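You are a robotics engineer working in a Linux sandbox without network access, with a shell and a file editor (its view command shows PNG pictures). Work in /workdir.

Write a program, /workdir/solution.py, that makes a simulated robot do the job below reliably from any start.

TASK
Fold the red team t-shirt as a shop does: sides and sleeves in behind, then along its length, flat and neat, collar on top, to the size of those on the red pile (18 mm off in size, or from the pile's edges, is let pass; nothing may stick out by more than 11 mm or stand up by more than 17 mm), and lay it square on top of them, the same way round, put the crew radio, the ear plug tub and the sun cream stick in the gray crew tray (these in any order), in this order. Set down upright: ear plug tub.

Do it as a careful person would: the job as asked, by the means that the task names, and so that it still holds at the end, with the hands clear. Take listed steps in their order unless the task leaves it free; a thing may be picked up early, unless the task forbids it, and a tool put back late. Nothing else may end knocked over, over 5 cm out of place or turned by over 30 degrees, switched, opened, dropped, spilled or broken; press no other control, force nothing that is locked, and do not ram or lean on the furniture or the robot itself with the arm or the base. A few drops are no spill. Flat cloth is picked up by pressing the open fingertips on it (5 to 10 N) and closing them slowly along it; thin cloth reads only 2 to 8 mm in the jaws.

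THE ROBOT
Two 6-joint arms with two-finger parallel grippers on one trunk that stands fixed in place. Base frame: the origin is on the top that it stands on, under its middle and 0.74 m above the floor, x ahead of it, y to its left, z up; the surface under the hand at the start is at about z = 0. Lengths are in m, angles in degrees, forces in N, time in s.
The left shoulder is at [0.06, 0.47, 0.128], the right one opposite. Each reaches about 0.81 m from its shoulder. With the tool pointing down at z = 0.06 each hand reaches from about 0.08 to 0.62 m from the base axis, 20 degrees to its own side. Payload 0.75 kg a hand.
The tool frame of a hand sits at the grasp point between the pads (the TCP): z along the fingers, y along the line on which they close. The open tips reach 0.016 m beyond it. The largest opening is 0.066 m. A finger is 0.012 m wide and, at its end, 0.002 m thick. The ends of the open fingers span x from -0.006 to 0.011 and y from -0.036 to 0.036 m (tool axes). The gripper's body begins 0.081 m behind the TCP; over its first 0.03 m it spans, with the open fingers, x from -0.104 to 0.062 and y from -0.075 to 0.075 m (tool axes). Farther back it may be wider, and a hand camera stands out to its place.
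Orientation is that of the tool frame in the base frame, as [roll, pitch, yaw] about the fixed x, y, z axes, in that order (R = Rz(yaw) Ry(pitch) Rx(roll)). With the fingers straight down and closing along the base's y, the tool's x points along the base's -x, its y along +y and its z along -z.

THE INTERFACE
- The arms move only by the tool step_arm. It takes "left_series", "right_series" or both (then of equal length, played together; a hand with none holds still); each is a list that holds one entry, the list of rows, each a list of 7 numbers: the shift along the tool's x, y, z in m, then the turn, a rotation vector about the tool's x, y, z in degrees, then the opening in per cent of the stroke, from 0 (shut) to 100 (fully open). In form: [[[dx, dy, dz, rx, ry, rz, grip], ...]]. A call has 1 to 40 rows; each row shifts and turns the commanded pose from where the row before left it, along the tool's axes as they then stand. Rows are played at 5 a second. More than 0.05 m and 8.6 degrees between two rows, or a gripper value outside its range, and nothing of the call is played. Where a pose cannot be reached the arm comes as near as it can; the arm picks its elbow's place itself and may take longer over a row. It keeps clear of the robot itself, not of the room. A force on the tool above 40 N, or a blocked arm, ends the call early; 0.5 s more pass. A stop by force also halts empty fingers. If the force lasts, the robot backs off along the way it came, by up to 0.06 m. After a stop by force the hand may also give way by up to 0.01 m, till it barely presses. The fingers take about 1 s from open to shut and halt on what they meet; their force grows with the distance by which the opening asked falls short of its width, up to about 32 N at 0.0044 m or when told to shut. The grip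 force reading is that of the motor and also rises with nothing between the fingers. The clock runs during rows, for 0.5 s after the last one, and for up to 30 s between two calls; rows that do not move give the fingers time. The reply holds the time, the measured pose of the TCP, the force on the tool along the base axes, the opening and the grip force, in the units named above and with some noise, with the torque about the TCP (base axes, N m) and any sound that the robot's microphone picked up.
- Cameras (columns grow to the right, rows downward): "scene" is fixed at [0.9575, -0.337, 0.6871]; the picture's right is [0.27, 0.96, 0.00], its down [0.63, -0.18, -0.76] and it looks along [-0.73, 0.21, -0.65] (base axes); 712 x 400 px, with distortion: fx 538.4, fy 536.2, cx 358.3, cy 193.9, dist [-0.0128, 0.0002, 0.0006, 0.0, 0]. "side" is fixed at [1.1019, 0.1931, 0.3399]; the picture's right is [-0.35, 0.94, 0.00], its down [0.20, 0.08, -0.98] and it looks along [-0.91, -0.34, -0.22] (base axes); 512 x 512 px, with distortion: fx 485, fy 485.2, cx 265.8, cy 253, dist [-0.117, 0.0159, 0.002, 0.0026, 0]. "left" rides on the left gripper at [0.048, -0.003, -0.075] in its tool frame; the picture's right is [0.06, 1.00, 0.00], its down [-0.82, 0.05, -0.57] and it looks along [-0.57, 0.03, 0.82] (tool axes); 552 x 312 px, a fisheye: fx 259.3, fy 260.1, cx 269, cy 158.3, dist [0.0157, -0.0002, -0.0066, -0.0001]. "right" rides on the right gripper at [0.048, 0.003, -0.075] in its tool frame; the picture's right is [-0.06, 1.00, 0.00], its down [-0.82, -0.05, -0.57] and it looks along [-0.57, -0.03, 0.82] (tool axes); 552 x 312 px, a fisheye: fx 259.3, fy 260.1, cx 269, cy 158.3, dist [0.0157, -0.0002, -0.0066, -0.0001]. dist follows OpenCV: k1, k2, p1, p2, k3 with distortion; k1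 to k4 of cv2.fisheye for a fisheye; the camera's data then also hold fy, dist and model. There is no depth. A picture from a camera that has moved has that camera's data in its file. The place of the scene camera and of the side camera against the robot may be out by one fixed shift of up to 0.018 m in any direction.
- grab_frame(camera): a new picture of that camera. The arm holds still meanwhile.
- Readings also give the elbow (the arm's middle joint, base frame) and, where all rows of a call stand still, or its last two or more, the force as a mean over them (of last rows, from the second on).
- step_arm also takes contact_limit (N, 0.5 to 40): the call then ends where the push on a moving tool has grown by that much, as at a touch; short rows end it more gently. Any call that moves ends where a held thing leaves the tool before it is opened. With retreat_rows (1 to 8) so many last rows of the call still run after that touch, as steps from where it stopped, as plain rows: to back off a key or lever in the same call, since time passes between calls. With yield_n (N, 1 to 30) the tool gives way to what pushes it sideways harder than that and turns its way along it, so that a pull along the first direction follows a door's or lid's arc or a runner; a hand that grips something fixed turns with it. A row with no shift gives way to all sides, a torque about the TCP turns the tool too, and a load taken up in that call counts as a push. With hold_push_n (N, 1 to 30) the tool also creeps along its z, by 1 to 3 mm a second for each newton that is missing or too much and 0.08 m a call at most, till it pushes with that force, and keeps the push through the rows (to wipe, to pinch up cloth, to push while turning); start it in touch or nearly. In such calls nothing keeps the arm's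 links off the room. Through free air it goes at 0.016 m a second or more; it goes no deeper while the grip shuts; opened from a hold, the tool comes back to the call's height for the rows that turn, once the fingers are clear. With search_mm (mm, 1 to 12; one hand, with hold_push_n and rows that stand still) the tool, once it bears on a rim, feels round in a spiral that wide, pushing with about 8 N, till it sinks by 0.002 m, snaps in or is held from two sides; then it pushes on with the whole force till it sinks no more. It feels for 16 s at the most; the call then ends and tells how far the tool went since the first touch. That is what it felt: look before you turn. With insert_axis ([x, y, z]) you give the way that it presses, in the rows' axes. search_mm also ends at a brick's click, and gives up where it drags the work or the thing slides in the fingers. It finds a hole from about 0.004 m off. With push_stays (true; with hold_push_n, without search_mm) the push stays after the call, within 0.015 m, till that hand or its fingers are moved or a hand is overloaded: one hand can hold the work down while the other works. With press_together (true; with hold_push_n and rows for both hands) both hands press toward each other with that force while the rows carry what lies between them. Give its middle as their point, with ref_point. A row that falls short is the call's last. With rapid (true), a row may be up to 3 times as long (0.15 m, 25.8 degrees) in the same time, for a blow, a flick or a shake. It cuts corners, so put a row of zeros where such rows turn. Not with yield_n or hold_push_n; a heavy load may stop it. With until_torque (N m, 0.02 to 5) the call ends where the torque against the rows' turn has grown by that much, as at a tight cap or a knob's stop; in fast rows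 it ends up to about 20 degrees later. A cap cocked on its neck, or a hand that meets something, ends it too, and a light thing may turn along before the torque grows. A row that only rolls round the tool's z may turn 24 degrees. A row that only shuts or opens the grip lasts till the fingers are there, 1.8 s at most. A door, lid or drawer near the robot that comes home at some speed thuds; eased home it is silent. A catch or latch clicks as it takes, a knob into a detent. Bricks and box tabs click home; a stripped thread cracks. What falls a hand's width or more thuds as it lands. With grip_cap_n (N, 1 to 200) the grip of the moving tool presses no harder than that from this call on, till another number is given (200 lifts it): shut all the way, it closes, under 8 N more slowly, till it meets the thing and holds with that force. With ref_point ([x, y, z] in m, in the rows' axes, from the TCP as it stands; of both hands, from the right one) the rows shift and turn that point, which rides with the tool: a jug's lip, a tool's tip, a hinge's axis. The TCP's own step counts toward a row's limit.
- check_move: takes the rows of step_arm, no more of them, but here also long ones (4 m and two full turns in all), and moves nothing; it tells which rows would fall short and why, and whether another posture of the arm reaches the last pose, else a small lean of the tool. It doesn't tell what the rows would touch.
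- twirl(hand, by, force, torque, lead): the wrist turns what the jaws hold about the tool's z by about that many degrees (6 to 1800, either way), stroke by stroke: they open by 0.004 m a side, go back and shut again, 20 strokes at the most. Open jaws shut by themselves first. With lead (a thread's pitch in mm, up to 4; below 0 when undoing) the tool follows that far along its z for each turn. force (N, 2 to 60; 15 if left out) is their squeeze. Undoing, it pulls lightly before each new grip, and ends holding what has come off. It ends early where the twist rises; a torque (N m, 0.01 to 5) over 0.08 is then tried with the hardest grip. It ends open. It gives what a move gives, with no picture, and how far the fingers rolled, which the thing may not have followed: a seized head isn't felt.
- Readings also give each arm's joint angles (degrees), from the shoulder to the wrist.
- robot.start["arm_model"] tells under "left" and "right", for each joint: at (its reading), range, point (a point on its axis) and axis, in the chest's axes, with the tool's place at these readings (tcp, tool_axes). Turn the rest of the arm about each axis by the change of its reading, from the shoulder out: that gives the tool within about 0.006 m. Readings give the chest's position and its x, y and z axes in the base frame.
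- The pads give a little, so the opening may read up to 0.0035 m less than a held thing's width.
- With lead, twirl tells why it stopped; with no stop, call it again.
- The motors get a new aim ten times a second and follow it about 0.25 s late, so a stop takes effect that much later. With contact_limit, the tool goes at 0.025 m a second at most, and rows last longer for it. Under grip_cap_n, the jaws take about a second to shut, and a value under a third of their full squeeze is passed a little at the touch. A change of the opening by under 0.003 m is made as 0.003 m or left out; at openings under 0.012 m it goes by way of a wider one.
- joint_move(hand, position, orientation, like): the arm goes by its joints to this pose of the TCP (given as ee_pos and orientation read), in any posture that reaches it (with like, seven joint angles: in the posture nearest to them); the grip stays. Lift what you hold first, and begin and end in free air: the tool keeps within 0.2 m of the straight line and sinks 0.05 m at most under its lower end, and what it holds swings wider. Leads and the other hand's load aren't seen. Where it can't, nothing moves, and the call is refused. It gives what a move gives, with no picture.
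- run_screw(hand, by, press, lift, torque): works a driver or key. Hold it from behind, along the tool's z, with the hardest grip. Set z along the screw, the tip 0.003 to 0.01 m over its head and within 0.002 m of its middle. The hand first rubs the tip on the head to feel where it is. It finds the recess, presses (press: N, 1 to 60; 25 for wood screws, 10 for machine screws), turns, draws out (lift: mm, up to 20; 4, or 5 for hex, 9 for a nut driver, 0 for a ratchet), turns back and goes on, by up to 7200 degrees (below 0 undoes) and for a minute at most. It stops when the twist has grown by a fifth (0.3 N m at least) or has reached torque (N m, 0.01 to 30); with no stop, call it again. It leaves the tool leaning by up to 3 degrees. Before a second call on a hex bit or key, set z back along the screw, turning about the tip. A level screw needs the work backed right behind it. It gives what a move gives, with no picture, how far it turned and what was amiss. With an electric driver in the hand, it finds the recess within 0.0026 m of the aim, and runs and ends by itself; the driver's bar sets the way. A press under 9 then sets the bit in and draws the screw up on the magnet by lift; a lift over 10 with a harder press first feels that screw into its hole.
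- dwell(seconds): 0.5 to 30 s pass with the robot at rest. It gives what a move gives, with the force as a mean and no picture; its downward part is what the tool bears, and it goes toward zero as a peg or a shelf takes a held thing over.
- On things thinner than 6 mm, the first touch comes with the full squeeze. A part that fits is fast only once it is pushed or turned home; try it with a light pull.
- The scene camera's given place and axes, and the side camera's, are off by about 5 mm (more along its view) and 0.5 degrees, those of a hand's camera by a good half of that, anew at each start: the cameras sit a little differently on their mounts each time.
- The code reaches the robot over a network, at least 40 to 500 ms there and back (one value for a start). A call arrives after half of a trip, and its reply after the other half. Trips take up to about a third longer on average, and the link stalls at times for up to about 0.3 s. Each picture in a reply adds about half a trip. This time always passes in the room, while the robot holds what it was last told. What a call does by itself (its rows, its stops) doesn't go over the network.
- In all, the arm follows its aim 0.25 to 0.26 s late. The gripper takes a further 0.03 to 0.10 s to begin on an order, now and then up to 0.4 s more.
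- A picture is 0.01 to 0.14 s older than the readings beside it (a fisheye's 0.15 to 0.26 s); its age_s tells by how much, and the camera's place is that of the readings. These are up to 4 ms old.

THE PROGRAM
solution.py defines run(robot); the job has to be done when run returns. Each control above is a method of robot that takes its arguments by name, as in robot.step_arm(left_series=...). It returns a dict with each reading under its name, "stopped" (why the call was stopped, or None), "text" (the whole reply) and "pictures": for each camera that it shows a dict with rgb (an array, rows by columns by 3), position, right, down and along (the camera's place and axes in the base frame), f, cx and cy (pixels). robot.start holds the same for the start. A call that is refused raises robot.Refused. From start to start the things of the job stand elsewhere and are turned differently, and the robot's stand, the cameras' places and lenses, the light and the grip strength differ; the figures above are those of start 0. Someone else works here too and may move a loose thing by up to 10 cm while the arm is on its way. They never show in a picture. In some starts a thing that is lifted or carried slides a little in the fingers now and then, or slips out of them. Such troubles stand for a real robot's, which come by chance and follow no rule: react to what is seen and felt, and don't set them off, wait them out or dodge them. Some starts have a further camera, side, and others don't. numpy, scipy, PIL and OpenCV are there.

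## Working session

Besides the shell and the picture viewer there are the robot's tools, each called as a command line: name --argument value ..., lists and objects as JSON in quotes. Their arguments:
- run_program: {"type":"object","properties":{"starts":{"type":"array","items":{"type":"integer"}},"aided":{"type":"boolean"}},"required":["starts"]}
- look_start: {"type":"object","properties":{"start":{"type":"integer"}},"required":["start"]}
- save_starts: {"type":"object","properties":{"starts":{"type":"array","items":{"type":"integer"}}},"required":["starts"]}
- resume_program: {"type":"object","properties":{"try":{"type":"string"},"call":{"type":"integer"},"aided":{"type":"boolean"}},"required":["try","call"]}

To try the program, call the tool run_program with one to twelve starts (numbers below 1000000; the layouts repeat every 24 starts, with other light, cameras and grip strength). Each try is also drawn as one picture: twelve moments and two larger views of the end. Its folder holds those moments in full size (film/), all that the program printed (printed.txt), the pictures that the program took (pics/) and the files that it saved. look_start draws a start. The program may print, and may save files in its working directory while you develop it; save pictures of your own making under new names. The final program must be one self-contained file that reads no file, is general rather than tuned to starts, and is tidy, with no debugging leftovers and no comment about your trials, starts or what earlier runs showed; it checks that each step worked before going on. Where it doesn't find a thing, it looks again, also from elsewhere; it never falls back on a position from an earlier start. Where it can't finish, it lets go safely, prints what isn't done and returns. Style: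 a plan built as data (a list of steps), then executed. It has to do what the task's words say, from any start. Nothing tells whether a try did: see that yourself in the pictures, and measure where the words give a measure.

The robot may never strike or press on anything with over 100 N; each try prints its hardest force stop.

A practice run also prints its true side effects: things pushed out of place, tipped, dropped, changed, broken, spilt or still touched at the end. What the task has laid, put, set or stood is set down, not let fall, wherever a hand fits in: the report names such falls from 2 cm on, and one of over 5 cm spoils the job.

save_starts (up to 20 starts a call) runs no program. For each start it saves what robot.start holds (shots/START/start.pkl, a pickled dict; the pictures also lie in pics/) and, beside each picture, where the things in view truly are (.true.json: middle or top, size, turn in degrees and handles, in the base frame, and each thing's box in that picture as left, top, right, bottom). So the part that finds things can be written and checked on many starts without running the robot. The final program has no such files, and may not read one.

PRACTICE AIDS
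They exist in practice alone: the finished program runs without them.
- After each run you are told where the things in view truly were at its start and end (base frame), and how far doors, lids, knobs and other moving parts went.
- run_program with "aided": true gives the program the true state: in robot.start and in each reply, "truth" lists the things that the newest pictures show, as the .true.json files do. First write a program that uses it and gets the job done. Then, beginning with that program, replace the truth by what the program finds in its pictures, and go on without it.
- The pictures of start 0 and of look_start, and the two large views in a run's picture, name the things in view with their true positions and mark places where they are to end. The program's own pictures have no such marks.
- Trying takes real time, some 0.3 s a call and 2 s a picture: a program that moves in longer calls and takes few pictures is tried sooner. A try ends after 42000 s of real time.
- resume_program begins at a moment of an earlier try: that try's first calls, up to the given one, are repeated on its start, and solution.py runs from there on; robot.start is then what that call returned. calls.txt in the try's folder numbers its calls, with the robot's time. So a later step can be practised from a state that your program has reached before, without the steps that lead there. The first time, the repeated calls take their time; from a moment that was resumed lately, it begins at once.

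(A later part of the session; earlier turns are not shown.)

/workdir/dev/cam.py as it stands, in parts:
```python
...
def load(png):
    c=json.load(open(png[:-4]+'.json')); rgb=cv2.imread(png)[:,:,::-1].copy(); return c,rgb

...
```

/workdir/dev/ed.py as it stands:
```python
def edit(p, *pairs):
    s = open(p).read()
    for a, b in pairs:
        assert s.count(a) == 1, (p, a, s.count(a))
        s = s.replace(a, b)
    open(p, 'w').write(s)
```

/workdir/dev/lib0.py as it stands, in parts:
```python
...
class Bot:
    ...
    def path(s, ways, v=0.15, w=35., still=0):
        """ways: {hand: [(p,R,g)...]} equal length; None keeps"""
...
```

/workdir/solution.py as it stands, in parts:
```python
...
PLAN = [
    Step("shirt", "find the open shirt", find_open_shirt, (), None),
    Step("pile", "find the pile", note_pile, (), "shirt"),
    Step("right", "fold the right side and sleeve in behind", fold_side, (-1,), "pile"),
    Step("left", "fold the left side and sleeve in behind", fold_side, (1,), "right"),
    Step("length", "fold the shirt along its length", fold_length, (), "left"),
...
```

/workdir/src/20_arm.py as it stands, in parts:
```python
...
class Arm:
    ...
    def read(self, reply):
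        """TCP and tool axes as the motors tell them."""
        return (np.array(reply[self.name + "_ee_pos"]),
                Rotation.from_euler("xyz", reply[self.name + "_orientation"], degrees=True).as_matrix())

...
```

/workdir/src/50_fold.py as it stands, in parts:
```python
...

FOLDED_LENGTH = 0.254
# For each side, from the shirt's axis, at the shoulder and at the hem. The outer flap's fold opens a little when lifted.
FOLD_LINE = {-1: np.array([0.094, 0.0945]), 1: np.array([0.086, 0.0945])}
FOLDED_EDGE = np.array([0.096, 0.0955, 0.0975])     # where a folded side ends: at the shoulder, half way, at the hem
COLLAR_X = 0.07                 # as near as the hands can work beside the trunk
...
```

```bash
cd /workdir && python3 - <<'E'
import glob,re
for d in sorted(glob.glob('runs/0[678]*')):
    s=int(d.split('start')[1])
    if s%24 not in (2,14,18): continue
    try: L=open(d+'/log.txt').read()
    except: continue
    o=[]
    for st in ('right','left'):
        m=re.search(r'== '+st+r' .*?(?=\n== )',L,re.S)
        if m: o.append(re.findall(r'shirt fit   (.*?) misfit',m[0])[-1].replace(', ',','))
    if o: print(d[5:],' | '.join(o))
print()
for d in sorted(glob.glob('runs/086*')):
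    L=open(d+'/log.txt').read(); o=[]
    for st in ('right','left'):
        m=re.search(r'== '+st+r' .*?(?=\n== )',L,re.S)
        if m: o.append(re.findall(r'shirt fit   (.*?) misfit',m[0])[-1].replace(', ',','))
    print(d[5:],' | '.join(o), re.findall(r'top (\S+)',L)[-2:])
E
grep -n "AXIS_Y" -r src_old*/50* | grep "= {" | cut -c1-150; cat dev/dry.py | head -40
```

```text
065_start158 (79,-56,-0.1) len 504 skew -4 -1:[105,95,95] | (86,24,-0.8) len 493 skew -0 -1:[112,110,109] 1:[114,107,111]
068_start162 (76,-65,0.8) len 505 skew -3 -1:[101,96,96] | (81,15,0.8) len 494 skew -1 -1:[107,96,103] 1:[105,99,102]
070_start170 (82,-61,-0.3) len 504 skew -3 -1:[101,93,94] | (89,19,-0.0) len 492 skew -1 -1:[95,91,100] 1:[93,95,98]
071_start170 (81,-59,-0.4) len 503 skew -2 -1:[99,93,96] | (87,23,-0.0) len 493 skew -1 -1:[98,93,95] 1:[97,95,94]
072_start182 (81,-56,-0.2) len 502 skew -2 -1:[97,94,95] | (89,24,-0.4) len 492 skew -3 -1:[93,95,99] 1:[96,90,102]
072_start186 (77,-61,-0.1) len 504 skew -4 -1:[100,96,94] | (84,17,0.1) len 492 skew -2 -1:[103,97,99] 1:[103,98,98]
074_start170 (80,-63,0.1) len 501 skew -0 -1:[104,94,96] | (86,15,0.4) len 491 skew 1 -1:[98,92,105] 1:[95,99,101]
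075_start170 (78,-65,0.5) len 505 skew -5 -1:[101,95,94] | (84,16,1.0) len 492 skew -1 -1:[96,90,99] 1:[94,93,98]
076_start182 (82,-55,-0.4) len 503 skew -3 -1:[100,94,93] | (89,17,0.6) len 493 skew -1 -1:[91,93,99] 1:[93,90,101]
076_start186 (77,-57,-0.4) len 504 skew -3 -1:[104,95,96] | (85,13,0.6) len 492 skew -1 -1:[96,94,99] 1:[96,94,98]
086_start206 (78,-66,0.9) len 504 skew -3 -1:[96,92,97] | (87,6,2.9) len 491 skew 1 -1:[101,86,95] 1:[96,97,89]
086_start210 (78,-61,-0.1) len 505 skew -3 -1:[96,94,94] | (87,9,2.0) len 491 skew 4 -1:[94,88,94] 1:[94,88,94]

086_start204 (73,-17,0.6) len 505 skew -3 -1:[91,94,94] | (82,34,1.4) len 493 skew -1 -1:[93,95,101] 1:[96,89,104] ['0.043', '0.071']
086_start205 (74,-18,1.4) len 503 skew -2 -1:[95,90,96] | (80,37,0.9) len 492 skew -2 -1:[97,94,101] 1:[96,96,100] ['0.04', '0.071']
086_start206 (78,-66,0.9) len 504 skew -3 -1:[96,92,97] | (87,6,2.9) len 491 skew 1 -1:[101,86,95] 1:[96,97,89] ['0.044', '0.073']
086_start207 (73,-13,0.3) len 504 skew -4 -1:[98,85,97] | (80,28,2.2) len 495 skew -2 -1:[99,97,101] 1:[99,96,102] ['0.045', '0.071']
086_start208 (76,-12,-0.1) len 503 skew -2 -1:[94,95,95] | (82,43,0.3) len 492 skew 1 -1:[95,98,98] 1:[98,91,102] ['0.044', '0.072']
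086_start209 (79,-14,1.0) len 503 skew -2 -1:[95,92,98] | (86,34,1.6) len 492 skew 0 -1:[92,90,101] 1:[90,94,99] ['0.043', '0.074']
086_start210 (78,-61,-0.1) len 505 skew -3 -1:[96,94,94] | (87,9,2.0) len 491 skew 4 -1:[94,88,94] 1:[94,88,94] ['0.047', '0.073']
086_start211 (72,-18,0.6) len 502 skew -2 -1:[91,91,92] | (80,36,1.1) len 492 skew -1 -1:[98,94,102] 1:[98,95,101] ['0.039', '0.076']
086_start212 (77,-13,-0.1) len 505 skew -4 -1:[96,90,95] | (85,40,0.2) len 492 skew 0 -1:[93,92,102] 1:[94,91,103] ['0.048', '0.075']
086_start213 (76,-14,-0.4) len 506 skew -4 -1:[95,92,95] | (85,33,0.7) len 493 skew 1 -1:[99,97,102] 1:[98,98,101] ['0.046', '0.076']
086_start214 (72,-6,-1.3) len 506 skew -5 -1:[99,95,95] | (80,43,-0.6) len 494 skew -1 -1:[89,93,104] 1:[90,91,105] ['0.043', '0.072']
086_start215 (75,-13,0.2) len 502 skew -1 -1:[98,90,96] | (80,39,0.8) len 492 skew 2 -1:[95,92,101] 1:[94,94,100] ['0.046', '0.076']
src_old4/50_fold.py:7:AXIS_Y = {-1: -0.016, 1: 0.03}  # after each side fold, so that both hands reach the next grips
src_old5/50_fold.py:7:AXIS_Y = {-1: -0.016, 1: 0.03}  # after each side fold, so that both hands reach the next grips
src_old6/50_fold.py:7:AXIS_Y = {-1: -0.016, 1: 0.03}  # after each side fold, so that both hands reach the next grips
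src_old7/50_fold.py:8:AXIS_Y = {-1: -0.016, 1: 0.03}  # after each side fold, so that both hands reach the next grips
src_old8/50_fold.py:8:AXIS_Y = {-1: -0.016, 1: 0.03}  # after each side fold, so that both hands reach the next grips
src_old9/50_fold.py:8:AXIS_Y = {-1: -0.016, 1: 0.03}  # after each side fold, so that both hands reach the next grips
import glob, json, sys, os
exec(''.join(open(f).read() for f in sorted(glob.glob('/workdir/src/[0-9]*.py'))))
np.set_printoptions(linewidth=200, suppress=True, precision=3)
LIM = np.array([(-175, 175), (-104, 70), (2, 178), (-175, 175), (-105, 126), (-175, 175)])
def layout(s):
    T = sum((json.load(open(f))['things'] for f in glob.glob(f'/workdir/shots/{s}/pics/*.true.json')), [])
    sh = [t for t in T if t['name'] == 'red team t-shirt'][0]; p = max((t for t in T if 'folded' in t['name']), key=lambda t: t['centre'][2], default={'centre': {0: (.33,.53), 3: (.40,.48), 7: (.45,.5), 9: (.37,.53), 11: (.4,.5), 14: (.35,.42), 21: (.36,.52)}.get(s), 'yaw': {0: 117, 9: 72}.get(s, 95)})
    return Frame(sh['own_corners'][0][0] - SHIRT_LENGTH, sh['centre'][1], 0), Frame(*p['centre'][:2], p['yaw'] - 90), T
class Dry(Rig):
    def __init__(s):
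        s.arms = {n: Arm(n) for n in HANDS}; s.log = []
        for a in s.arms.values(): a.pose = a.rest_pose; a.aim_guessed = False
    def where(s, h): p = s.arms[h].pose; return p._replace(tip=p.tip)
    def width(s, h): return 0.006
    def jump(s, h, p): s.arms[h].pose = p
    def look(s, c): return None
    def play(s, rows, **o):
        for h, poses in rows.items():
            a = s.arms[h]
            for p in poses:
                r = a.within_reach(p); q = a.joints_for(r); s.log.append((h, q, np.linalg.norm(turn_of(r.axes.T @ p.axes)), r)); a.pose = r
def find_shirt(job, expected): job.shirt = expected; return expected
def find_pile(job):
    global PUSHES; look_over(job.rig, job.pile); PUSHES.append(f'({job.pile.x:.2f},{job.pile.y:.2f},{job.pile.yaw:.0f})'); return job.pile
PUSHES = []
def feel_table(rig): return dict.fromkeys(HANDS, 0.004)
def check_unmoved(job, views): pass
def fit_shirt(views, guess): return Fit(guess, 0.5, 1)
if __name__ == '__main__':
  for s in (list(map(int, sys.argv[1:])) or range(24)):
    F, Pl, T = layout(s); job = Job(Dry(), Shirt(F), Pl, Pl); out = []
    for step in PLAN:
        if step.name in ('shirt', 'pile', 'stick', 'tub', 'radio', 'tray'): continue
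        job.rig.log = []
        try: step.action(job, *step.arguments)
        except Failed as e: out.append(f'{step.name} FAILED {e}'); break
        for h in HANDS:
            L = [l for l in job.rig.log if l[0] == h]
            if not L: continue
            Q = np.array([l[1] for l in L]); m = np.minimum(Q - LIM[:, 0], LIM[:, 1] - Q).min(0); tilt = max(l[2] for l in L); jumpq = np.abs(np.diff(Q, axis=0)).max() if len(Q) > 1 else 0
```

```bash
cd /workdir && python3 - <<'E'
import sys; sys.path.insert(0,'dev')
from ed import edit
edit('src/50_fold.py',
 ("FOLDED_LENGTH = 0.254","FOLDED_LENGTH = 0.253"),
 ("{-1: np.array([0.094, 0.0945]), 1: np.array([0.086, 0.0945])}","{-1: np.array([0.0925, 0.099]), 1: np.array([0.0845, 0.099])}"),
 ("np.array([0.096, 0.0955, 0.0975])     #","np.array([0.0945, 0.097, 0.102])      #"),
 ("AXIS_Y = {-1: -0.016, 1: 0.03}  # after","AXIS_Y = {-1: -0.016, 1: -0.005}                # after"))
E
cat > dev/x_top.py <<'E'


_run = run
class _Keep:
    def __init__(s, r): s._r = r; s.start = r.start; s.Refused = r.Refused; s.seen = {}
    def __getattr__(s, name):
        f = getattr(s._r, name)
        def g(*a, **k):
            r = f(*a, **k)
            if r.get('pictures'):
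                for t in r.get('truth') or []:
                    if t['name'] == 'red team t-shirt': s.seen['shirt'] = t
                    elif 'folded' in t['name'] and t['centre'][2] > .02: s.seen['slab'] = t
            return r
        return g
def run(robot):
    import json
    del PLAN[9:]
    k = _Keep(robot); _run(k); json.dump(k.seen, open('end.json', 'w'))
E
cat > dev/en.py <<'E'
import json,glob,sys,numpy as np
for d in sorted(glob.glob(f'/workdir/runs/{sys.argv[1]}*')):
    e=json.load(open(d+'/end.json')); s,p=e['shirt'],e['slab']
    a=np.radians(p['yaw']-90); R=np.array([[np.cos(a),np.sin(a)],[-np.sin(a),np.cos(a)]])
    f=lambda q: str(np.round(1e3*R@(np.array(q[:2])-p['centre'][:2])).astype(int).tolist()).replace(' ','')
    print(d[-3:],'top',s['top_z'],'mid',f(s['centre']),'neck',f(s['neck']),'hem',*map(f,s['own_corners'][:2]),'corners',*map(f,s['corners']))
E
python3 dev/dry.py 2 14 18 2>&1 | cut -c1-420; cat src/[0-9]*.py dev/x_top.py > solution.py; python3 -m py_compile solution.py
```

```text
2 x0 0.077 y 0.00 pile(0.406,0.400,-1) pkg(0.087,0.000); 
    fetch(0.41,0.40,-1)(0.42,0.28,5)(0.48,0.28,4)(0.48,0.16,2)(0.47,0.04,1)(0.47,0.00,0); 
    return(0.44,0.17,6)(0.44,0.18,6)(0.43,0.21,7)(0.41,0.40,-1)
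14 x0 0.077 y 0.00 pile(0.350,0.420,5) pkg(0.087,0.000); 
    fetch(0.35,0.42,5)(0.38,0.30,11)(0.39,0.26,5)(0.48,0.27,4)(0.48,0.15,2)(0.47,0.03,0)(0.47,0.00,0); 
    return(0.44,0.17,6)(0.44,0.18,6)(0.43,0.21,7)(0.36,0.38,8)(0.35,0.42,5)
18 x0 0.077 y 0.00 pile(0.405,0.422,-13) pkg(0.087,0.000); 
    fetch(0.41,0.42,-13)(0.41,0.30,4)(0.41,0.26,4)(0.48,0.27,4)(0.48,0.15,2)(0.47,0.03,0)(0.47,0.00,0); 
    return(0.44,0.17,6)(0.44,0.18,6)(0.43,0.21,7)(0.40,0.39,-9)(0.41,0.42,-13)
```

run_program --starts '[253,254,258,262,265,266,267,268,270,271,273,275]' --aided true

```text
start 253: the program ran to its end; ended at 336 s after 179 calls; force stops 0; side effects: none; picture: runs/098_start253/film.png
truly, at the start (base frame, m): red team t-shirt middle [0.371, 0.05, 0.002], its own corners (two of the hem, then the upper outer ends) [[0.631, -0.132, 0.002], [0.631, 0.232, 0.003], [0.244, 0.324, 0.003], [0.244, -0.224, 0.003]], the middle of its top edge [0.147, 0.05, 0.002], 100% lying open; crew radio middle [0.547, -0.202, 0.015], turned 97.0 degrees; gray crew tray top [0.385, -0.35, 0.004], turned 90.0 degrees; ear plug tub middle [0.565, -0.281, 0.023], turned 67.0 degrees; sun cream stick middle [0.557, -0.417, 0.035], turned 105.0 degrees; gray crew tray middle [0.385, -0.35, 0.015], turned 90.0 degrees
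truly, at the end (base frame, m): red team t-shirt middle [0.508, 0.425, 0.051], its own corners (two of the hem, then the upper outer ends) [[0.382, 0.353, 0.049], [0.385, 0.515, 0.049], [0.455, 0.38, 0.052], [0.47, 0.472, 0.048]], the middle of its top edge [0.39, 0.433, 0.047], 29% lying open; crew radio middle [0.547, -0.202, 0.015], turned 97.0 degrees; gray crew tray top [0.385, -0.35, 0.004], turned 90.0 degrees; ear plug tub middle [0.565, -0.281, 0.023], turned 67.0 degrees; sun cream stick middle [0.557, -0.417, 0.035], turned 105.0 degrees; gray crew tray middle [0.385, -0.35, 0.015], turned 90.0 degrees; folded team t-shirt middle [0.491, 0.429, 0.031], turned 88.0 degrees; folded team t-shirt middle [0.496, 0.429, 0.01], turned 87.0 degrees

start 254: the program ran to its end; ended at 464 s after 233 calls; force stops 0; side effects: none; picture: runs/098_start254/film.png
truly, at the start (base frame, m): red team t-shirt middle [0.321, 0.0, 0.002], its own corners (two of the hem, then the upper outer ends) [[0.581, -0.182, 0.002], [0.581, 0.182, 0.003], [0.194, 0.274, 0.003], [0.194, -0.274, 0.003]], the middle of its top edge [0.097, 0.0, 0.002], 100% lying open; crew radio middle [0.389, -0.239, 0.015], turned 91.0 degrees; gray crew tray top [0.335, -0.4, 0.004], turned 90.0 degrees; ear plug tub middle [0.55, -0.398, 0.023], turned 118.0 degrees; sun cream stick middle [0.525, -0.329, 0.035], turned 122.0 degrees; folded team t-shirt middle [0.361, 0.419, 0.031], turned 107.0 degrees; folded team t-shirt middle [0.363, 0.41, 0.01], turned 105.0 degrees; gray crew tray middle [0.335, -0.4, 0.015], turned 90.0 degrees
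truly, at the end (base frame, m): red team t-shirt middle [0.374, 0.425, 0.052], its own corners (two of the hem, then the upper outer ends) [[0.281, 0.324, 0.051], [0.236, 0.431, 0.052], [0.355, 0.362, 0.055], [0.338, 0.462, 0.05]], the middle of its top edge [0.272, 0.375, 0.049], 29% lying open; crew radio middle [0.389, -0.239, 0.015], turned 91.0 degrees; gray crew tray top [0.335, -0.4, 0.004], turned 90.0 degrees; ear plug tub middle [0.55, -0.398, 0.023], turned 118.0 degrees; sun cream stick middle [0.525, -0.329, 0.035], turned 122.0 degrees; folded team t-shirt middle [0.367, 0.42, 0.031], turned 112.0 degrees; gray crew tray middle [0.335, -0.4, 0.015], turned 90.0 degrees; folded team t-shirt middle [0.366, 0.42, 0.01], turned 110.0 degrees

start 258: the program ran to its end; ended at 338 s after 177 calls; force stops 0; side effects: none; picture: runs/098_start258/film.png
truly, at the start (base frame, m): red team t-shirt middle [0.321, 0.0, 0.002], its own corners (two of the hem, then the upper outer ends) [[0.581, -0.182, 0.002], [0.581, 0.182, 0.003], [0.194, 0.274, 0.003], [0.194, -0.274, 0.003]], the middle of its top edge [0.097, 0.0, 0.002], 100% lying open; crew radio middle [0.463, -0.238, 0.015], turned 105.0 degrees; gray crew tray top [0.335, -0.4, 0.004], turned 90.0 degrees; ear plug tub middle [0.528, -0.411, 0.023], turned 65.0 degrees; sun cream stick middle [0.464, -0.324, 0.035], turned 81.0 degrees; folded team t-shirt middle [0.405, 0.422, 0.031], turned 77.0 degrees; folded team t-shirt middle [0.407, 0.423, 0.01], turned 74.0 degrees; gray crew tray middle [0.335, -0.4, 0.015], turned 90.0 degrees
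truly, at the end (base frame, m): red team t-shirt middle [0.428, 0.418, 0.052], its own corners (two of the hem, then the upper outer ends) [[0.295, 0.385, 0.051], [0.311, 0.493, 0.053], [0.378, 0.356, 0.059], [0.419, 0.498, 0.051]], the middle of its top edge [0.316, 0.43, 0.048], 28% lying open; crew radio middle [0.463, -0.238, 0.015], turned 105.0 degrees; gray crew tray top [0.335, -0.4, 0.004], turned 90.0 degrees; ear plug tub middle [0.528, -0.411, 0.023], turned 65.0 degrees; sun cream stick middle [0.464, -0.324, 0.035], turned 81.0 degrees; gray crew tray middle [0.335, -0.4, 0.015], turned 90.0 degrees; folded team t-shirt middle [0.419, 0.428, 0.031], turned 78.0 degrees; folded team t-shirt middle [0.416, 0.433, 0.01], turned 77.0 degrees

start 262: the program ran to its end; ended at 427 s after 216 calls; force stops 0; side effects: none; picture: runs/098_start262/film.png
truly, at the start (base frame, m): red team t-shirt middle [0.371, 0.05, 0.002], its own corners (two of the hem, then the upper outer ends) [[0.631, -0.132, 0.002], [0.631, 0.232, 0.003], [0.244, 0.324, 0.003], [0.244, -0.224, 0.003]], the middle of its top edge [0.147, 0.05, 0.002], 100% lying open; crew radio middle [0.521, -0.218, 0.015], turned 91.0 degrees; gray crew tray top [0.385, -0.35, 0.004], turned 90.0 degrees; ear plug tub middle [0.531, -0.315, 0.023], turned 84.0 degrees; sun cream stick middle [0.542, -0.429, 0.035], turned 81.0 degrees; folded team t-shirt middle [0.382, 0.471, 0.031], turned 103.0 degrees; folded team t-shirt middle [0.383, 0.462, 0.01], turned 100.0 degrees; gray crew tray middle [0.385, -0.35, 0.015], turned 90.0 degrees
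truly, at the end (base frame, m): red team t-shirt middle [0.379, 0.476, 0.051], its own corners (two of the hem, then the upper outer ends) [[0.269, 0.368, 0.04], [0.238, 0.512, 0.059], [0.341, 0.421, 0.052], [0.337, 0.506, 0.049]], the middle of its top edge [0.275, 0.472, 0.048], 30% lying open; crew radio middle [0.521, -0.218, 0.015], turned 91.0 degrees; gray crew tray top [0.385, -0.35, 0.004], turned 90.0 degrees; ear plug tub middle [0.531, -0.315, 0.023], turned 84.0 degrees; sun cream stick middle [0.542, -0.429, 0.035], turned 81.0 degrees; folded team t-shirt middle [0.378, 0.473, 0.031], turned 104.0 degrees; gray crew tray middle [0.385, -0.35, 0.015], turned 90.0 degrees; folded team t-shirt middle [0.375, 0.467, 0.01], turned 104.0 degrees
Not done: smooth the shirt flat and square on the pile (the shirt does not lie square on the pile)

start 265: the program ran to its end; ended at 425 s after 186 calls; force stops 0; side effects: none; picture: runs/098_start265/film.png
truly, at the start (base frame, m): red team t-shirt middle [0.321, 0.05, 0.002], its own corners (two of the hem, then the upper outer ends) [[0.581, -0.132, 0.002], [0.581, 0.232, 0.003], [0.194, 0.324, 0.003], [0.194, -0.224, 0.003]], the middle of its top edge [0.097, 0.05, 0.002], 100% lying open; crew radio middle [0.417, -0.208, 0.015], turned 77.0 degrees; gray crew tray top [0.335, -0.35, 0.004], turned 90.0 degrees; ear plug tub middle [0.501, -0.335, 0.023], turned 73.0 degrees; sun cream stick middle [0.539, -0.415, 0.035], turned 76.0 degrees; gray crew tray middle [0.335, -0.35, 0.015], turned 90.0 degrees
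truly, at the end (base frame, m): red team t-shirt middle [0.364, 0.493, 0.051], its own corners (two of the hem, then the upper outer ends) [[0.236, 0.431, 0.049], [0.234, 0.546, 0.053], [0.33, 0.425, 0.057], [0.325, 0.547, 0.051]], the middle of its top edge [0.254, 0.471, 0.048], 29% lying open; crew radio middle [0.417, -0.208, 0.015], turned 77.0 degrees; gray crew tray top [0.335, -0.35, 0.004], turned 90.0 degrees; ear plug tub middle [0.501, -0.335, 0.023], turned 73.0 degrees; sun cream stick middle [0.539, -0.415, 0.035], turned 76.0 degrees; gray crew tray middle [0.335, -0.35, 0.015], turned 90.0 degrees; folded team t-shirt middle [0.357, 0.494, 0.031], turned 96.0 degrees; folded team t-shirt middle [0.352, 0.489, 0.01], turned 93.0 degrees

start 266: the program ran to its end; ended at 325 s after 178 calls; force stops 0; side effects: none; picture: runs/098_start266/film.png
truly, at the start (base frame, m): red team t-shirt middle [0.321, 0.0, 0.002], its own corners (two of the hem, then the upper outer ends) [[0.581, -0.182, 0.002], [0.581, 0.182, 0.003], [0.194, 0.274, 0.003], [0.194, -0.274, 0.003]], the middle of its top edge [0.097, 0.0, 0.002], 100% lying open; crew radio middle [0.384, -0.236, 0.015], turned 80.0 degrees; gray crew tray top [0.335, -0.4, 0.004], turned 90.0 degrees; ear plug tub middle [0.477, -0.397, 0.023], turned 66.0 degrees; sun cream stick middle [0.53, -0.316, 0.035], turned 85.0 degrees; folded team t-shirt middle [0.406, 0.4, 0.031], turned 89.0 degrees; folded team t-shirt middle [0.409, 0.398, 0.01], turned 87.0 degrees; gray crew tray middle [0.335, -0.4, 0.015], turned 90.0 degrees
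truly, at the end (base frame, m): red team t-shirt middle [0.42, 0.407, 0.051], its own corners (two of the hem, then the upper outer ends) [[0.303, 0.345, 0.052], [0.289, 0.469, 0.051], [0.354, 0.363, 0.052], [0.378, 0.447, 0.049]], the middle of its top edge [0.31, 0.408, 0.048], 29% lying open; crew radio middle [0.384, -0.236, 0.015], turned 80.0 degrees; gray crew tray top [0.335, -0.4, 0.004], turned 90.0 degrees; ear plug tub middle [0.477, -0.397, 0.023], turned 66.0 degrees; sun cream stick middle [0.53, -0.316, 0.035], turned 85.0 degrees; gray crew tray middle [0.335, -0.4, 0.015], turned 90.0 degrees; folded team t-shirt middle [0.409, 0.411, 0.031], turned 90.0 degrees; folded team t-shirt middle [0.408, 0.405, 0.01], turned 90.0 degrees

start 267: the program ran to its end; ended at 357 s after 186 calls; force stops 0; side effects: none; picture: runs/098_start267/film.png
truly, at the start (base frame, m): red team t-shirt middle [0.321, 0.1, 0.002], its own corners (two of the hem, then the upper outer ends) [[0.581, -0.082, 0.002], [0.581, 0.282, 0.003], [0.194, 0.374, 0.003], [0.194, -0.174, 0.003]], the middle of its top edge [0.097, 0.1, 0.002], 100% lying open; crew radio middle [0.499, -0.222, 0.015], turned 85.0 degrees; gray crew tray top [0.335, -0.3, 0.004], turned 90.0 degrees; ear plug tub middle [0.527, -0.3, 0.023], turned 117.0 degrees; sun cream stick middle [0.49, -0.369, 0.035], turned 118.0 degrees; folded team t-shirt middle [0.407, 0.472, 0.031], turned 89.0 degrees; folded team t-shirt middle [0.41, 0.47, 0.01], turned 86.0 degrees; gray crew tray middle [0.335, -0.3, 0.015], turned 90.0 degrees
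truly, at the end (base frame, m): red team t-shirt middle [0.418, 0.475, 0.052], its own corners (two of the hem, then the upper outer ends) [[0.305, 0.423, 0.051], [0.294, 0.53, 0.049], [0.362, 0.437, 0.056], [0.383, 0.512, 0.049]], the middle of its top edge [0.299, 0.48, 0.048], 28% lying open; crew radio middle [0.499, -0.222, 0.015], turned 85.0 degrees; gray crew tray top [0.335, -0.3, 0.004], turned 90.0 degrees; ear plug tub middle [0.527, -0.3, 0.023], turned 117.0 degrees; sun cream stick middle [0.49, -0.369, 0.035], turned 118.0 degrees; gray crew tray middle [0.335, -0.3, 0.015], turned 90.0 degrees; folded team t-shirt middle [0.412, 0.481, 0.031], turned 90.0 degrees; folded team t-shirt middle [0.407, 0.477, 0.01], turned 89.0 degrees

start 268: the program ran to its end; ended at 336 s after 184 calls; force stops 0; side effects: none; picture: runs/098_start268/film.png
truly, at the start (base frame, m): red team t-shirt middle [0.321, 0.05, 0.002], its own corners (two of the hem, then the upper outer ends) [[0.581, -0.132, 0.002], [0.581, 0.232, 0.003], [0.194, 0.324, 0.003], [0.194, -0.224, 0.003]], the middle of its top edge [0.097, 0.05, 0.002], 100% lying open; crew radio middle [0.504, -0.226, 0.015], turned 84.0 degrees; gray crew tray top [0.335, -0.35, 0.004], turned 90.0 degrees; ear plug tub middle [0.504, -0.359, 0.023], turned 110.0 degrees; sun cream stick middle [0.48, -0.448, 0.035], turned 98.0 degrees; folded team t-shirt middle [0.397, 0.485, 0.031], turned 78.0 degrees; folded team t-shirt middle [0.399, 0.486, 0.01], turned 75.0 degrees; gray crew tray middle [0.335, -0.35, 0.015], turned 90.0 degrees
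truly, at the end (base frame, m): red team t-shirt middle [0.409, 0.492, 0.051], its own corners (two of the hem, then the upper outer ends) [[0.277, 0.443, 0.052], [0.29, 0.571, 0.051], [0.347, 0.456, 0.059], [0.386, 0.539, 0.051]], the middle of its top edge [0.297, 0.517, 0.049], 29% lying open; crew radio middle [0.504, -0.226, 0.015], turned 84.0 degrees; gray crew tray top [0.335, -0.35, 0.004], turned 90.0 degrees; ear plug tub middle [0.504, -0.359, 0.023], turned 110.0 degrees; sun cream stick middle [0.48, -0.448, 0.035], turned 98.0 degrees; gray crew tray middle [0.335, -0.35, 0.015], turned 90.0 degrees; folded team t-shirt middle [0.403, 0.498, 0.031], turned 79.0 degrees; folded team t-shirt middle [0.4, 0.501, 0.01], turned 80.0 degrees

start 270: the program ran to its end; ended at 376 s after 188 calls; force stops 0; side effects: none; picture: runs/098_start270/film.png
truly, at the start (base frame, m): red team t-shirt middle [0.321, 0.05, 0.002], its own corners (two of the hem, then the upper outer ends) [[0.581, -0.132, 0.002], [0.581, 0.232, 0.003], [0.194, 0.324, 0.003], [0.194, -0.224, 0.003]], the middle of its top edge [0.097, 0.05, 0.002], 100% lying open; crew radio middle [0.505, -0.224, 0.015], turned 74.0 degrees; gray crew tray top [0.335, -0.35, 0.004], turned 90.0 degrees; ear plug tub middle [0.508, -0.324, 0.023], turned 78.0 degrees; sun cream stick middle [0.516, -0.421, 0.035], turned 109.0 degrees; folded team t-shirt middle [0.322, 0.493, 0.031], turned 117.0 degrees; folded team t-shirt middle [0.325, 0.491, 0.01], turned 115.0 degrees; gray crew tray middle [0.335, -0.35, 0.015], turned 90.0 degrees
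truly, at the end (base frame, m): red team t-shirt middle [0.336, 0.506, 0.052], its own corners (two of the hem, then the upper outer ends) [[0.233, 0.417, 0.056], [0.202, 0.491, 0.052], [0.311, 0.431, 0.055], [0.269, 0.529, 0.051]], the middle of its top edge [0.238, 0.46, 0.052], 27% lying open; crew radio middle [0.505, -0.224, 0.015], turned 74.0 degrees; gray crew tray top [0.335, -0.35, 0.004], turned 90.0 degrees; ear plug tub middle [0.508, -0.324, 0.023], turned 78.0 degrees; sun cream stick middle [0.516, -0.421, 0.035], turned 109.0 degrees; gray crew tray middle [0.335, -0.35, 0.015], turned 90.0 degrees; folded team t-shirt middle [0.327, 0.499, 0.031], turned 117.0 degrees; folded team t-shirt middle [0.326, 0.5, 0.01], turned 117.0 degrees

start 271: the program ran to its end; ended at 460 s after 210 calls; force stops 0; side effects: none; picture: runs/098_start271/film.png
truly, at the start (base frame, m): red team t-shirt middle [0.371, 0.05, 0.002], its own corners (two of the hem, then the upper outer ends) [[0.631, -0.132, 0.002], [0.631, 0.232, 0.003], [0.244, 0.324, 0.003], [0.244, -0.224, 0.003]], the middle of its top edge [0.147, 0.05, 0.002], 100% lying open; crew radio middle [0.572, -0.248, 0.015], turned 88.0 degrees; gray crew tray top [0.385, -0.35, 0.004], turned 90.0 degrees; ear plug tub middle [0.521, -0.332, 0.023], turned 91.0 degrees; sun cream stick middle [0.578, -0.406, 0.035], turned 102.0 degrees; folded team t-shirt middle [0.373, 0.471, 0.031], turned 110.0 degrees; folded team t-shirt middle [0.375, 0.464, 0.01], turned 108.0 degrees; gray crew tray middle [0.385, -0.35, 0.015], turned 90.0 degrees
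truly, at the end (base frame, m): red team t-shirt middle [0.386, 0.484, 0.052], its own corners (two of the hem, then the upper outer ends) [[0.286, 0.402, 0.049], [0.248, 0.484, 0.051], [0.369, 0.413, 0.055], [0.33, 0.528, 0.05]], the middle of its top edge [0.277, 0.453, 0.048], 28% lying open; crew radio middle [0.572, -0.248, 0.015], turned 88.0 degrees; gray crew tray top [0.385, -0.35, 0.004], turned 90.0 degrees; ear plug tub middle [0.521, -0.332, 0.023], turned 91.0 degrees; sun cream stick middle [0.578, -0.406, 0.035], turned 102.0 degrees; folded team t-shirt middle [0.369, 0.477, 0.031], turned 111.0 degrees; gray crew tray middle [0.385, -0.35, 0.015], turned 90.0 degrees; folded team t-shirt middle [0.369, 0.474, 0.01], turned 110.0 degrees

start 273: the program ran to its end; ended at 401 s after 202 calls; force stops 0; side effects: none; picture: runs/098_start273/film.png
truly, at the start (base frame, m): red team t-shirt middle [0.371, 0.1, 0.002], its own corners (two of the hem, then the upper outer ends) [[0.631, -0.082, 0.002], [0.631, 0.282, 0.003], [0.244, 0.374, 0.003], [0.244, -0.174, 0.003]], the middle of its top edge [0.147, 0.1, 0.002], 100% lying open; crew radio middle [0.572, -0.193, 0.015], turned 92.0 degrees; gray crew tray top [0.385, -0.3, 0.004], turned 90.0 degrees; ear plug tub middle [0.528, -0.337, 0.023], turned 80.0 degrees; sun cream stick middle [0.548, -0.406, 0.035], turned 70.0 degrees; gray crew tray middle [0.385, -0.3, 0.015], turned 90.0 degrees
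truly, at the end (base frame, m): red team t-shirt middle [0.374, 0.534, 0.051], its own corners (two of the hem, then the upper outer ends) [[0.244, 0.5, 0.052], [0.259, 0.622, 0.048], [0.31, 0.502, 0.053], [0.337, 0.594, 0.051]], the middle of its top edge [0.268, 0.57, 0.048], 29% lying open; crew radio middle [0.572, -0.193, 0.015], turned 92.0 degrees; gray crew tray top [0.385, -0.3, 0.004], turned 90.0 degrees; ear plug tub middle [0.528, -0.337, 0.023], turned 80.0 degrees; sun cream stick middle [0.548, -0.406, 0.035], turned 70.0 degrees; gray crew tray middle [0.385, -0.3, 0.015], turned 90.0 degrees; folded team t-shirt middle [0.358, 0.539, 0.031], turned 76.0 degrees; folded team t-shirt middle [0.357, 0.543, 0.01], turned 75.0 degrees

start 275: the program ran to its end; ended at 422 s after 199 calls; force stops 0; side effects: none; picture: runs/098_start275/film.png
truly, at the start (base frame, m): red team t-shirt middle [0.321, 0.1, 0.002], its own corners (two of the hem, then the upper outer ends) [[0.581, -0.082, 0.002], [0.581, 0.282, 0.003], [0.194, 0.374, 0.003], [0.194, -0.174, 0.003]], the middle of its top edge [0.097, 0.1, 0.002], 100% lying open; crew radio middle [0.523, -0.219, 0.015], turned 91.0 degrees; gray crew tray top [0.335, -0.3, 0.004], turned 90.0 degrees; ear plug tub middle [0.53, -0.288, 0.023], turned 92.0 degrees; sun cream stick middle [0.504, -0.351, 0.035], turned 94.0 degrees; gray crew tray middle [0.335, -0.3, 0.015], turned 90.0 degrees
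truly, at the end (base frame, m): red team t-shirt middle [0.422, 0.494, 0.052], its own corners (two of the hem, then the upper outer ends) [[0.308, 0.423, 0.051], [0.281, 0.518, 0.05], [0.407, 0.426, 0.059], [0.378, 0.552, 0.051]], the middle of its top edge [0.314, 0.473, 0.047], 28% lying open; crew radio middle [0.523, -0.219, 0.015], turned 91.0 degrees; gray crew tray top [0.335, -0.3, 0.004], turned 90.0 degrees; ear plug tub middle [0.53, -0.288, 0.023], turned 92.0 degrees; sun cream stick middle [0.504, -0.351, 0.035], turned 94.0 degrees; gray crew tray middle [0.335, -0.3, 0.015], turned 90.0 degrees; folded team t-shirt middle [0.412, 0.494, 0.031], turned 101.0 degrees; folded team t-shirt middle [0.411, 0.488, 0.01], turned 99.0 degrees
```

```bash
cd /workdir && cp dev/final_096.py solution.py; python3 dev/en.py 098; export OMP_NUM_THREADS=1; timeout 280 python3 dev/fs.py 098; cp view/a.png view/b.png; timeout 250 python3 dev/so.py 098
```

```text
253 top 0.072 mid [17,-3] neck [-101,0] hem [-106,-80] [-109,82] corners [-96,120] [-100,-106] [128,-102] [127,88]
254 top 0.072 mid [8,2] neck [-105,-6] hem [-116,-57] [-117,59] corners [113,100] [-112,112] [-109,-111] [119,-98]
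258 top 0.073 mid [11,-8] neck [-101,-19] hem [-112,-68] [-119,41] corners [-118,95] [-103,-118] [124,-91] [119,84]
262 top 0.072 mid [2,3] neck [-100,24] hem [-131,-76] [-126,72] corners [116,88] [-121,104] [-127,-108] [112,-95]
265 top 0.069 mid [7,-2] neck [-105,-12] hem [-127,-50] [-117,65] corners [121,89] [-108,116] [-124,-104] [115,-101]
266 top 0.071 mid [11,-4] neck [-99,-3] hem [-106,-66] [-120,58] corners [126,83] [-112,109] [-98,-117] [131,-96]
267 top 0.071 mid [6,-6] neck [-113,-1] hem [-107,-58] [-118,49] corners [112,97] [-113,101] [-103,-121] [121,-100]
268 top 0.07 mid [7,-5] neck [-108,-2] hem [-113,-78] [-125,50] corners [-116,104] [-105,-117] [119,-100] [119,90]
270 top 0.074 mid [11,2] neck [-97,6] hem [-121,-30] [-115,50] corners [121,85] [-99,114] [-112,-94] [120,-90]
271 top 0.071 mid [18,0] neck [-94,11] hem [-104,-40] [-110,50] corners [129,89] [-104,108] [-100,-107] [124,-97]
273 top 0.071 mid [17,-1] neck [-95,8] hem [-101,-65] [-116,57] corners [-106,108] [-96,-120] [128,-90] [129,87]
275 top 0.075 mid [10,-2] neck [-100,-2] hem [-116,-50] [-124,49] corners [121,89] [-114,107] [-110,-110] [121,-98]
098/253 | (81,36,1.4) len 491 skew 1 -1:[96,100,111] 1:[96,99,111] | (94,41,0.0) len 239 skew -4 -1:[91,115,96] 1:[94,110,99]
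098/254 | (84,3,-0.6) len 493 skew -1 -1:[89,95,111] 1:[91,91,113] | (93,15,-4.0) len 243 skew -7 -1:[80,109,94] 1:[82,105,96]
098/258 | (84,-12,1.8) len 491 skew -2 -1:[86,88,107] 1:[85,89,106] | (93,3,-2.3) len 241 skew -7 -1:[74,104,88] 1:[75,101,90]
098/262 | (76,33,1.5) len 492 skew -1 -1:[95,101,106] 1:[99,94,109] | (88,42,-1.5) len 240 skew -6 -1:[88,110,97] 1:[90,107,99]
098/265 | (83,41,-0.4) len 490 skew -3 -1:[89,97,112] 1:[89,98,112] | (90,39,0.1) len 242 skew -3 -1:[75,108,94] 1:[74,108,94]
098/266 | (89,-10,0.4) len 491 skew 4 -1:[96,97,106] 1:[96,96,106] | (104,-8,-0.8) len 241 skew -4 -1:[90,111,91] 1:[94,102,96]
098/267 | (86,33,0.6) len 492 skew -0 -1:[91,99,110] 1:[91,99,109] | (89,40,-2.4) len 248 skew -7 -1:[82,110,94] 1:[87,100,99]
098/268 | (80,26,1.8) len 491 skew 2 -1:[94,100,109] 1:[96,96,112] | (89,37,-1.9) len 244 skew -7 -1:[94,104,97] 1:[94,105,97]
098/270 | (88,34,1.8) len 494 skew -3 -1:[91,95,99] 1:[94,88,103] | (107,40,0.0) len 233 skew 1 -1:[92,96,89] 1:[89,103,86]
098/271 | (81,35,1.6) len 494 skew -1 -1:[92,96,101] 1:[93,94,103] | (93,45,-0.9) len 240 skew -4 -1:[90,104,96] 1:[89,106,95]
098/273 | (76,27,1.5) len 491 skew -3 -1:[90,96,105] 1:[94,88,108] | (89,22,1.3) len 242 skew -3 -1:[89,96,93] 1:[84,107,87]
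098/275 | (87,36,1.3) len 489 skew 6 -1:[88,97,104] 1:[88,95,105] | (103,46,-2.5) len 238 skew -7 -1:[79,108,92] 1:[81,104,95]
098/253 size 258x235 fill 0.89 beyond median edge: near,far,left,right [4, 2, 9, 11]
098/254 size 251x221 fill 0.88 beyond median edge: near,far,left,right [8, 3, 6, 6]
098/258 size 247x218 fill 0.92 beyond median edge: near,far,left,right [2, 6, 4, 8]
098/262 size 254x235 fill 0.88 beyond median edge: near,far,left,right [6, 2, 12, 13]
098/265 size 250x228 fill 0.90 beyond median edge: near,far,left,right [6, 1, 6, 8]
098/266 size 251x239 fill 0.89 beyond median edge: near,far,left,right [7, 7, 13, 10]
098/267 size 254x223 fill 0.89 beyond median edge: near,far,left,right [12, 1, 6, 9]
098/268 size 252x232 fill 0.88 beyond median edge: near,far,left,right [11, 2, 11, 9]
098/270 size 253x229 fill 0.86 beyond median edge: near,far,left,right [8, 2, 14, 14]
098/271 size 250x221 fill 0.89 beyond median edge: near,far,left,right [6, 8, 8, 12]
098/273 size 251x234 fill 0.87 beyond median edge: near,far,left,right [5, 4, 12, 21]
098/275 size 249x216 fill 0.90 beyond median edge: near,far,left,right [9, 1, 7, 9]
```

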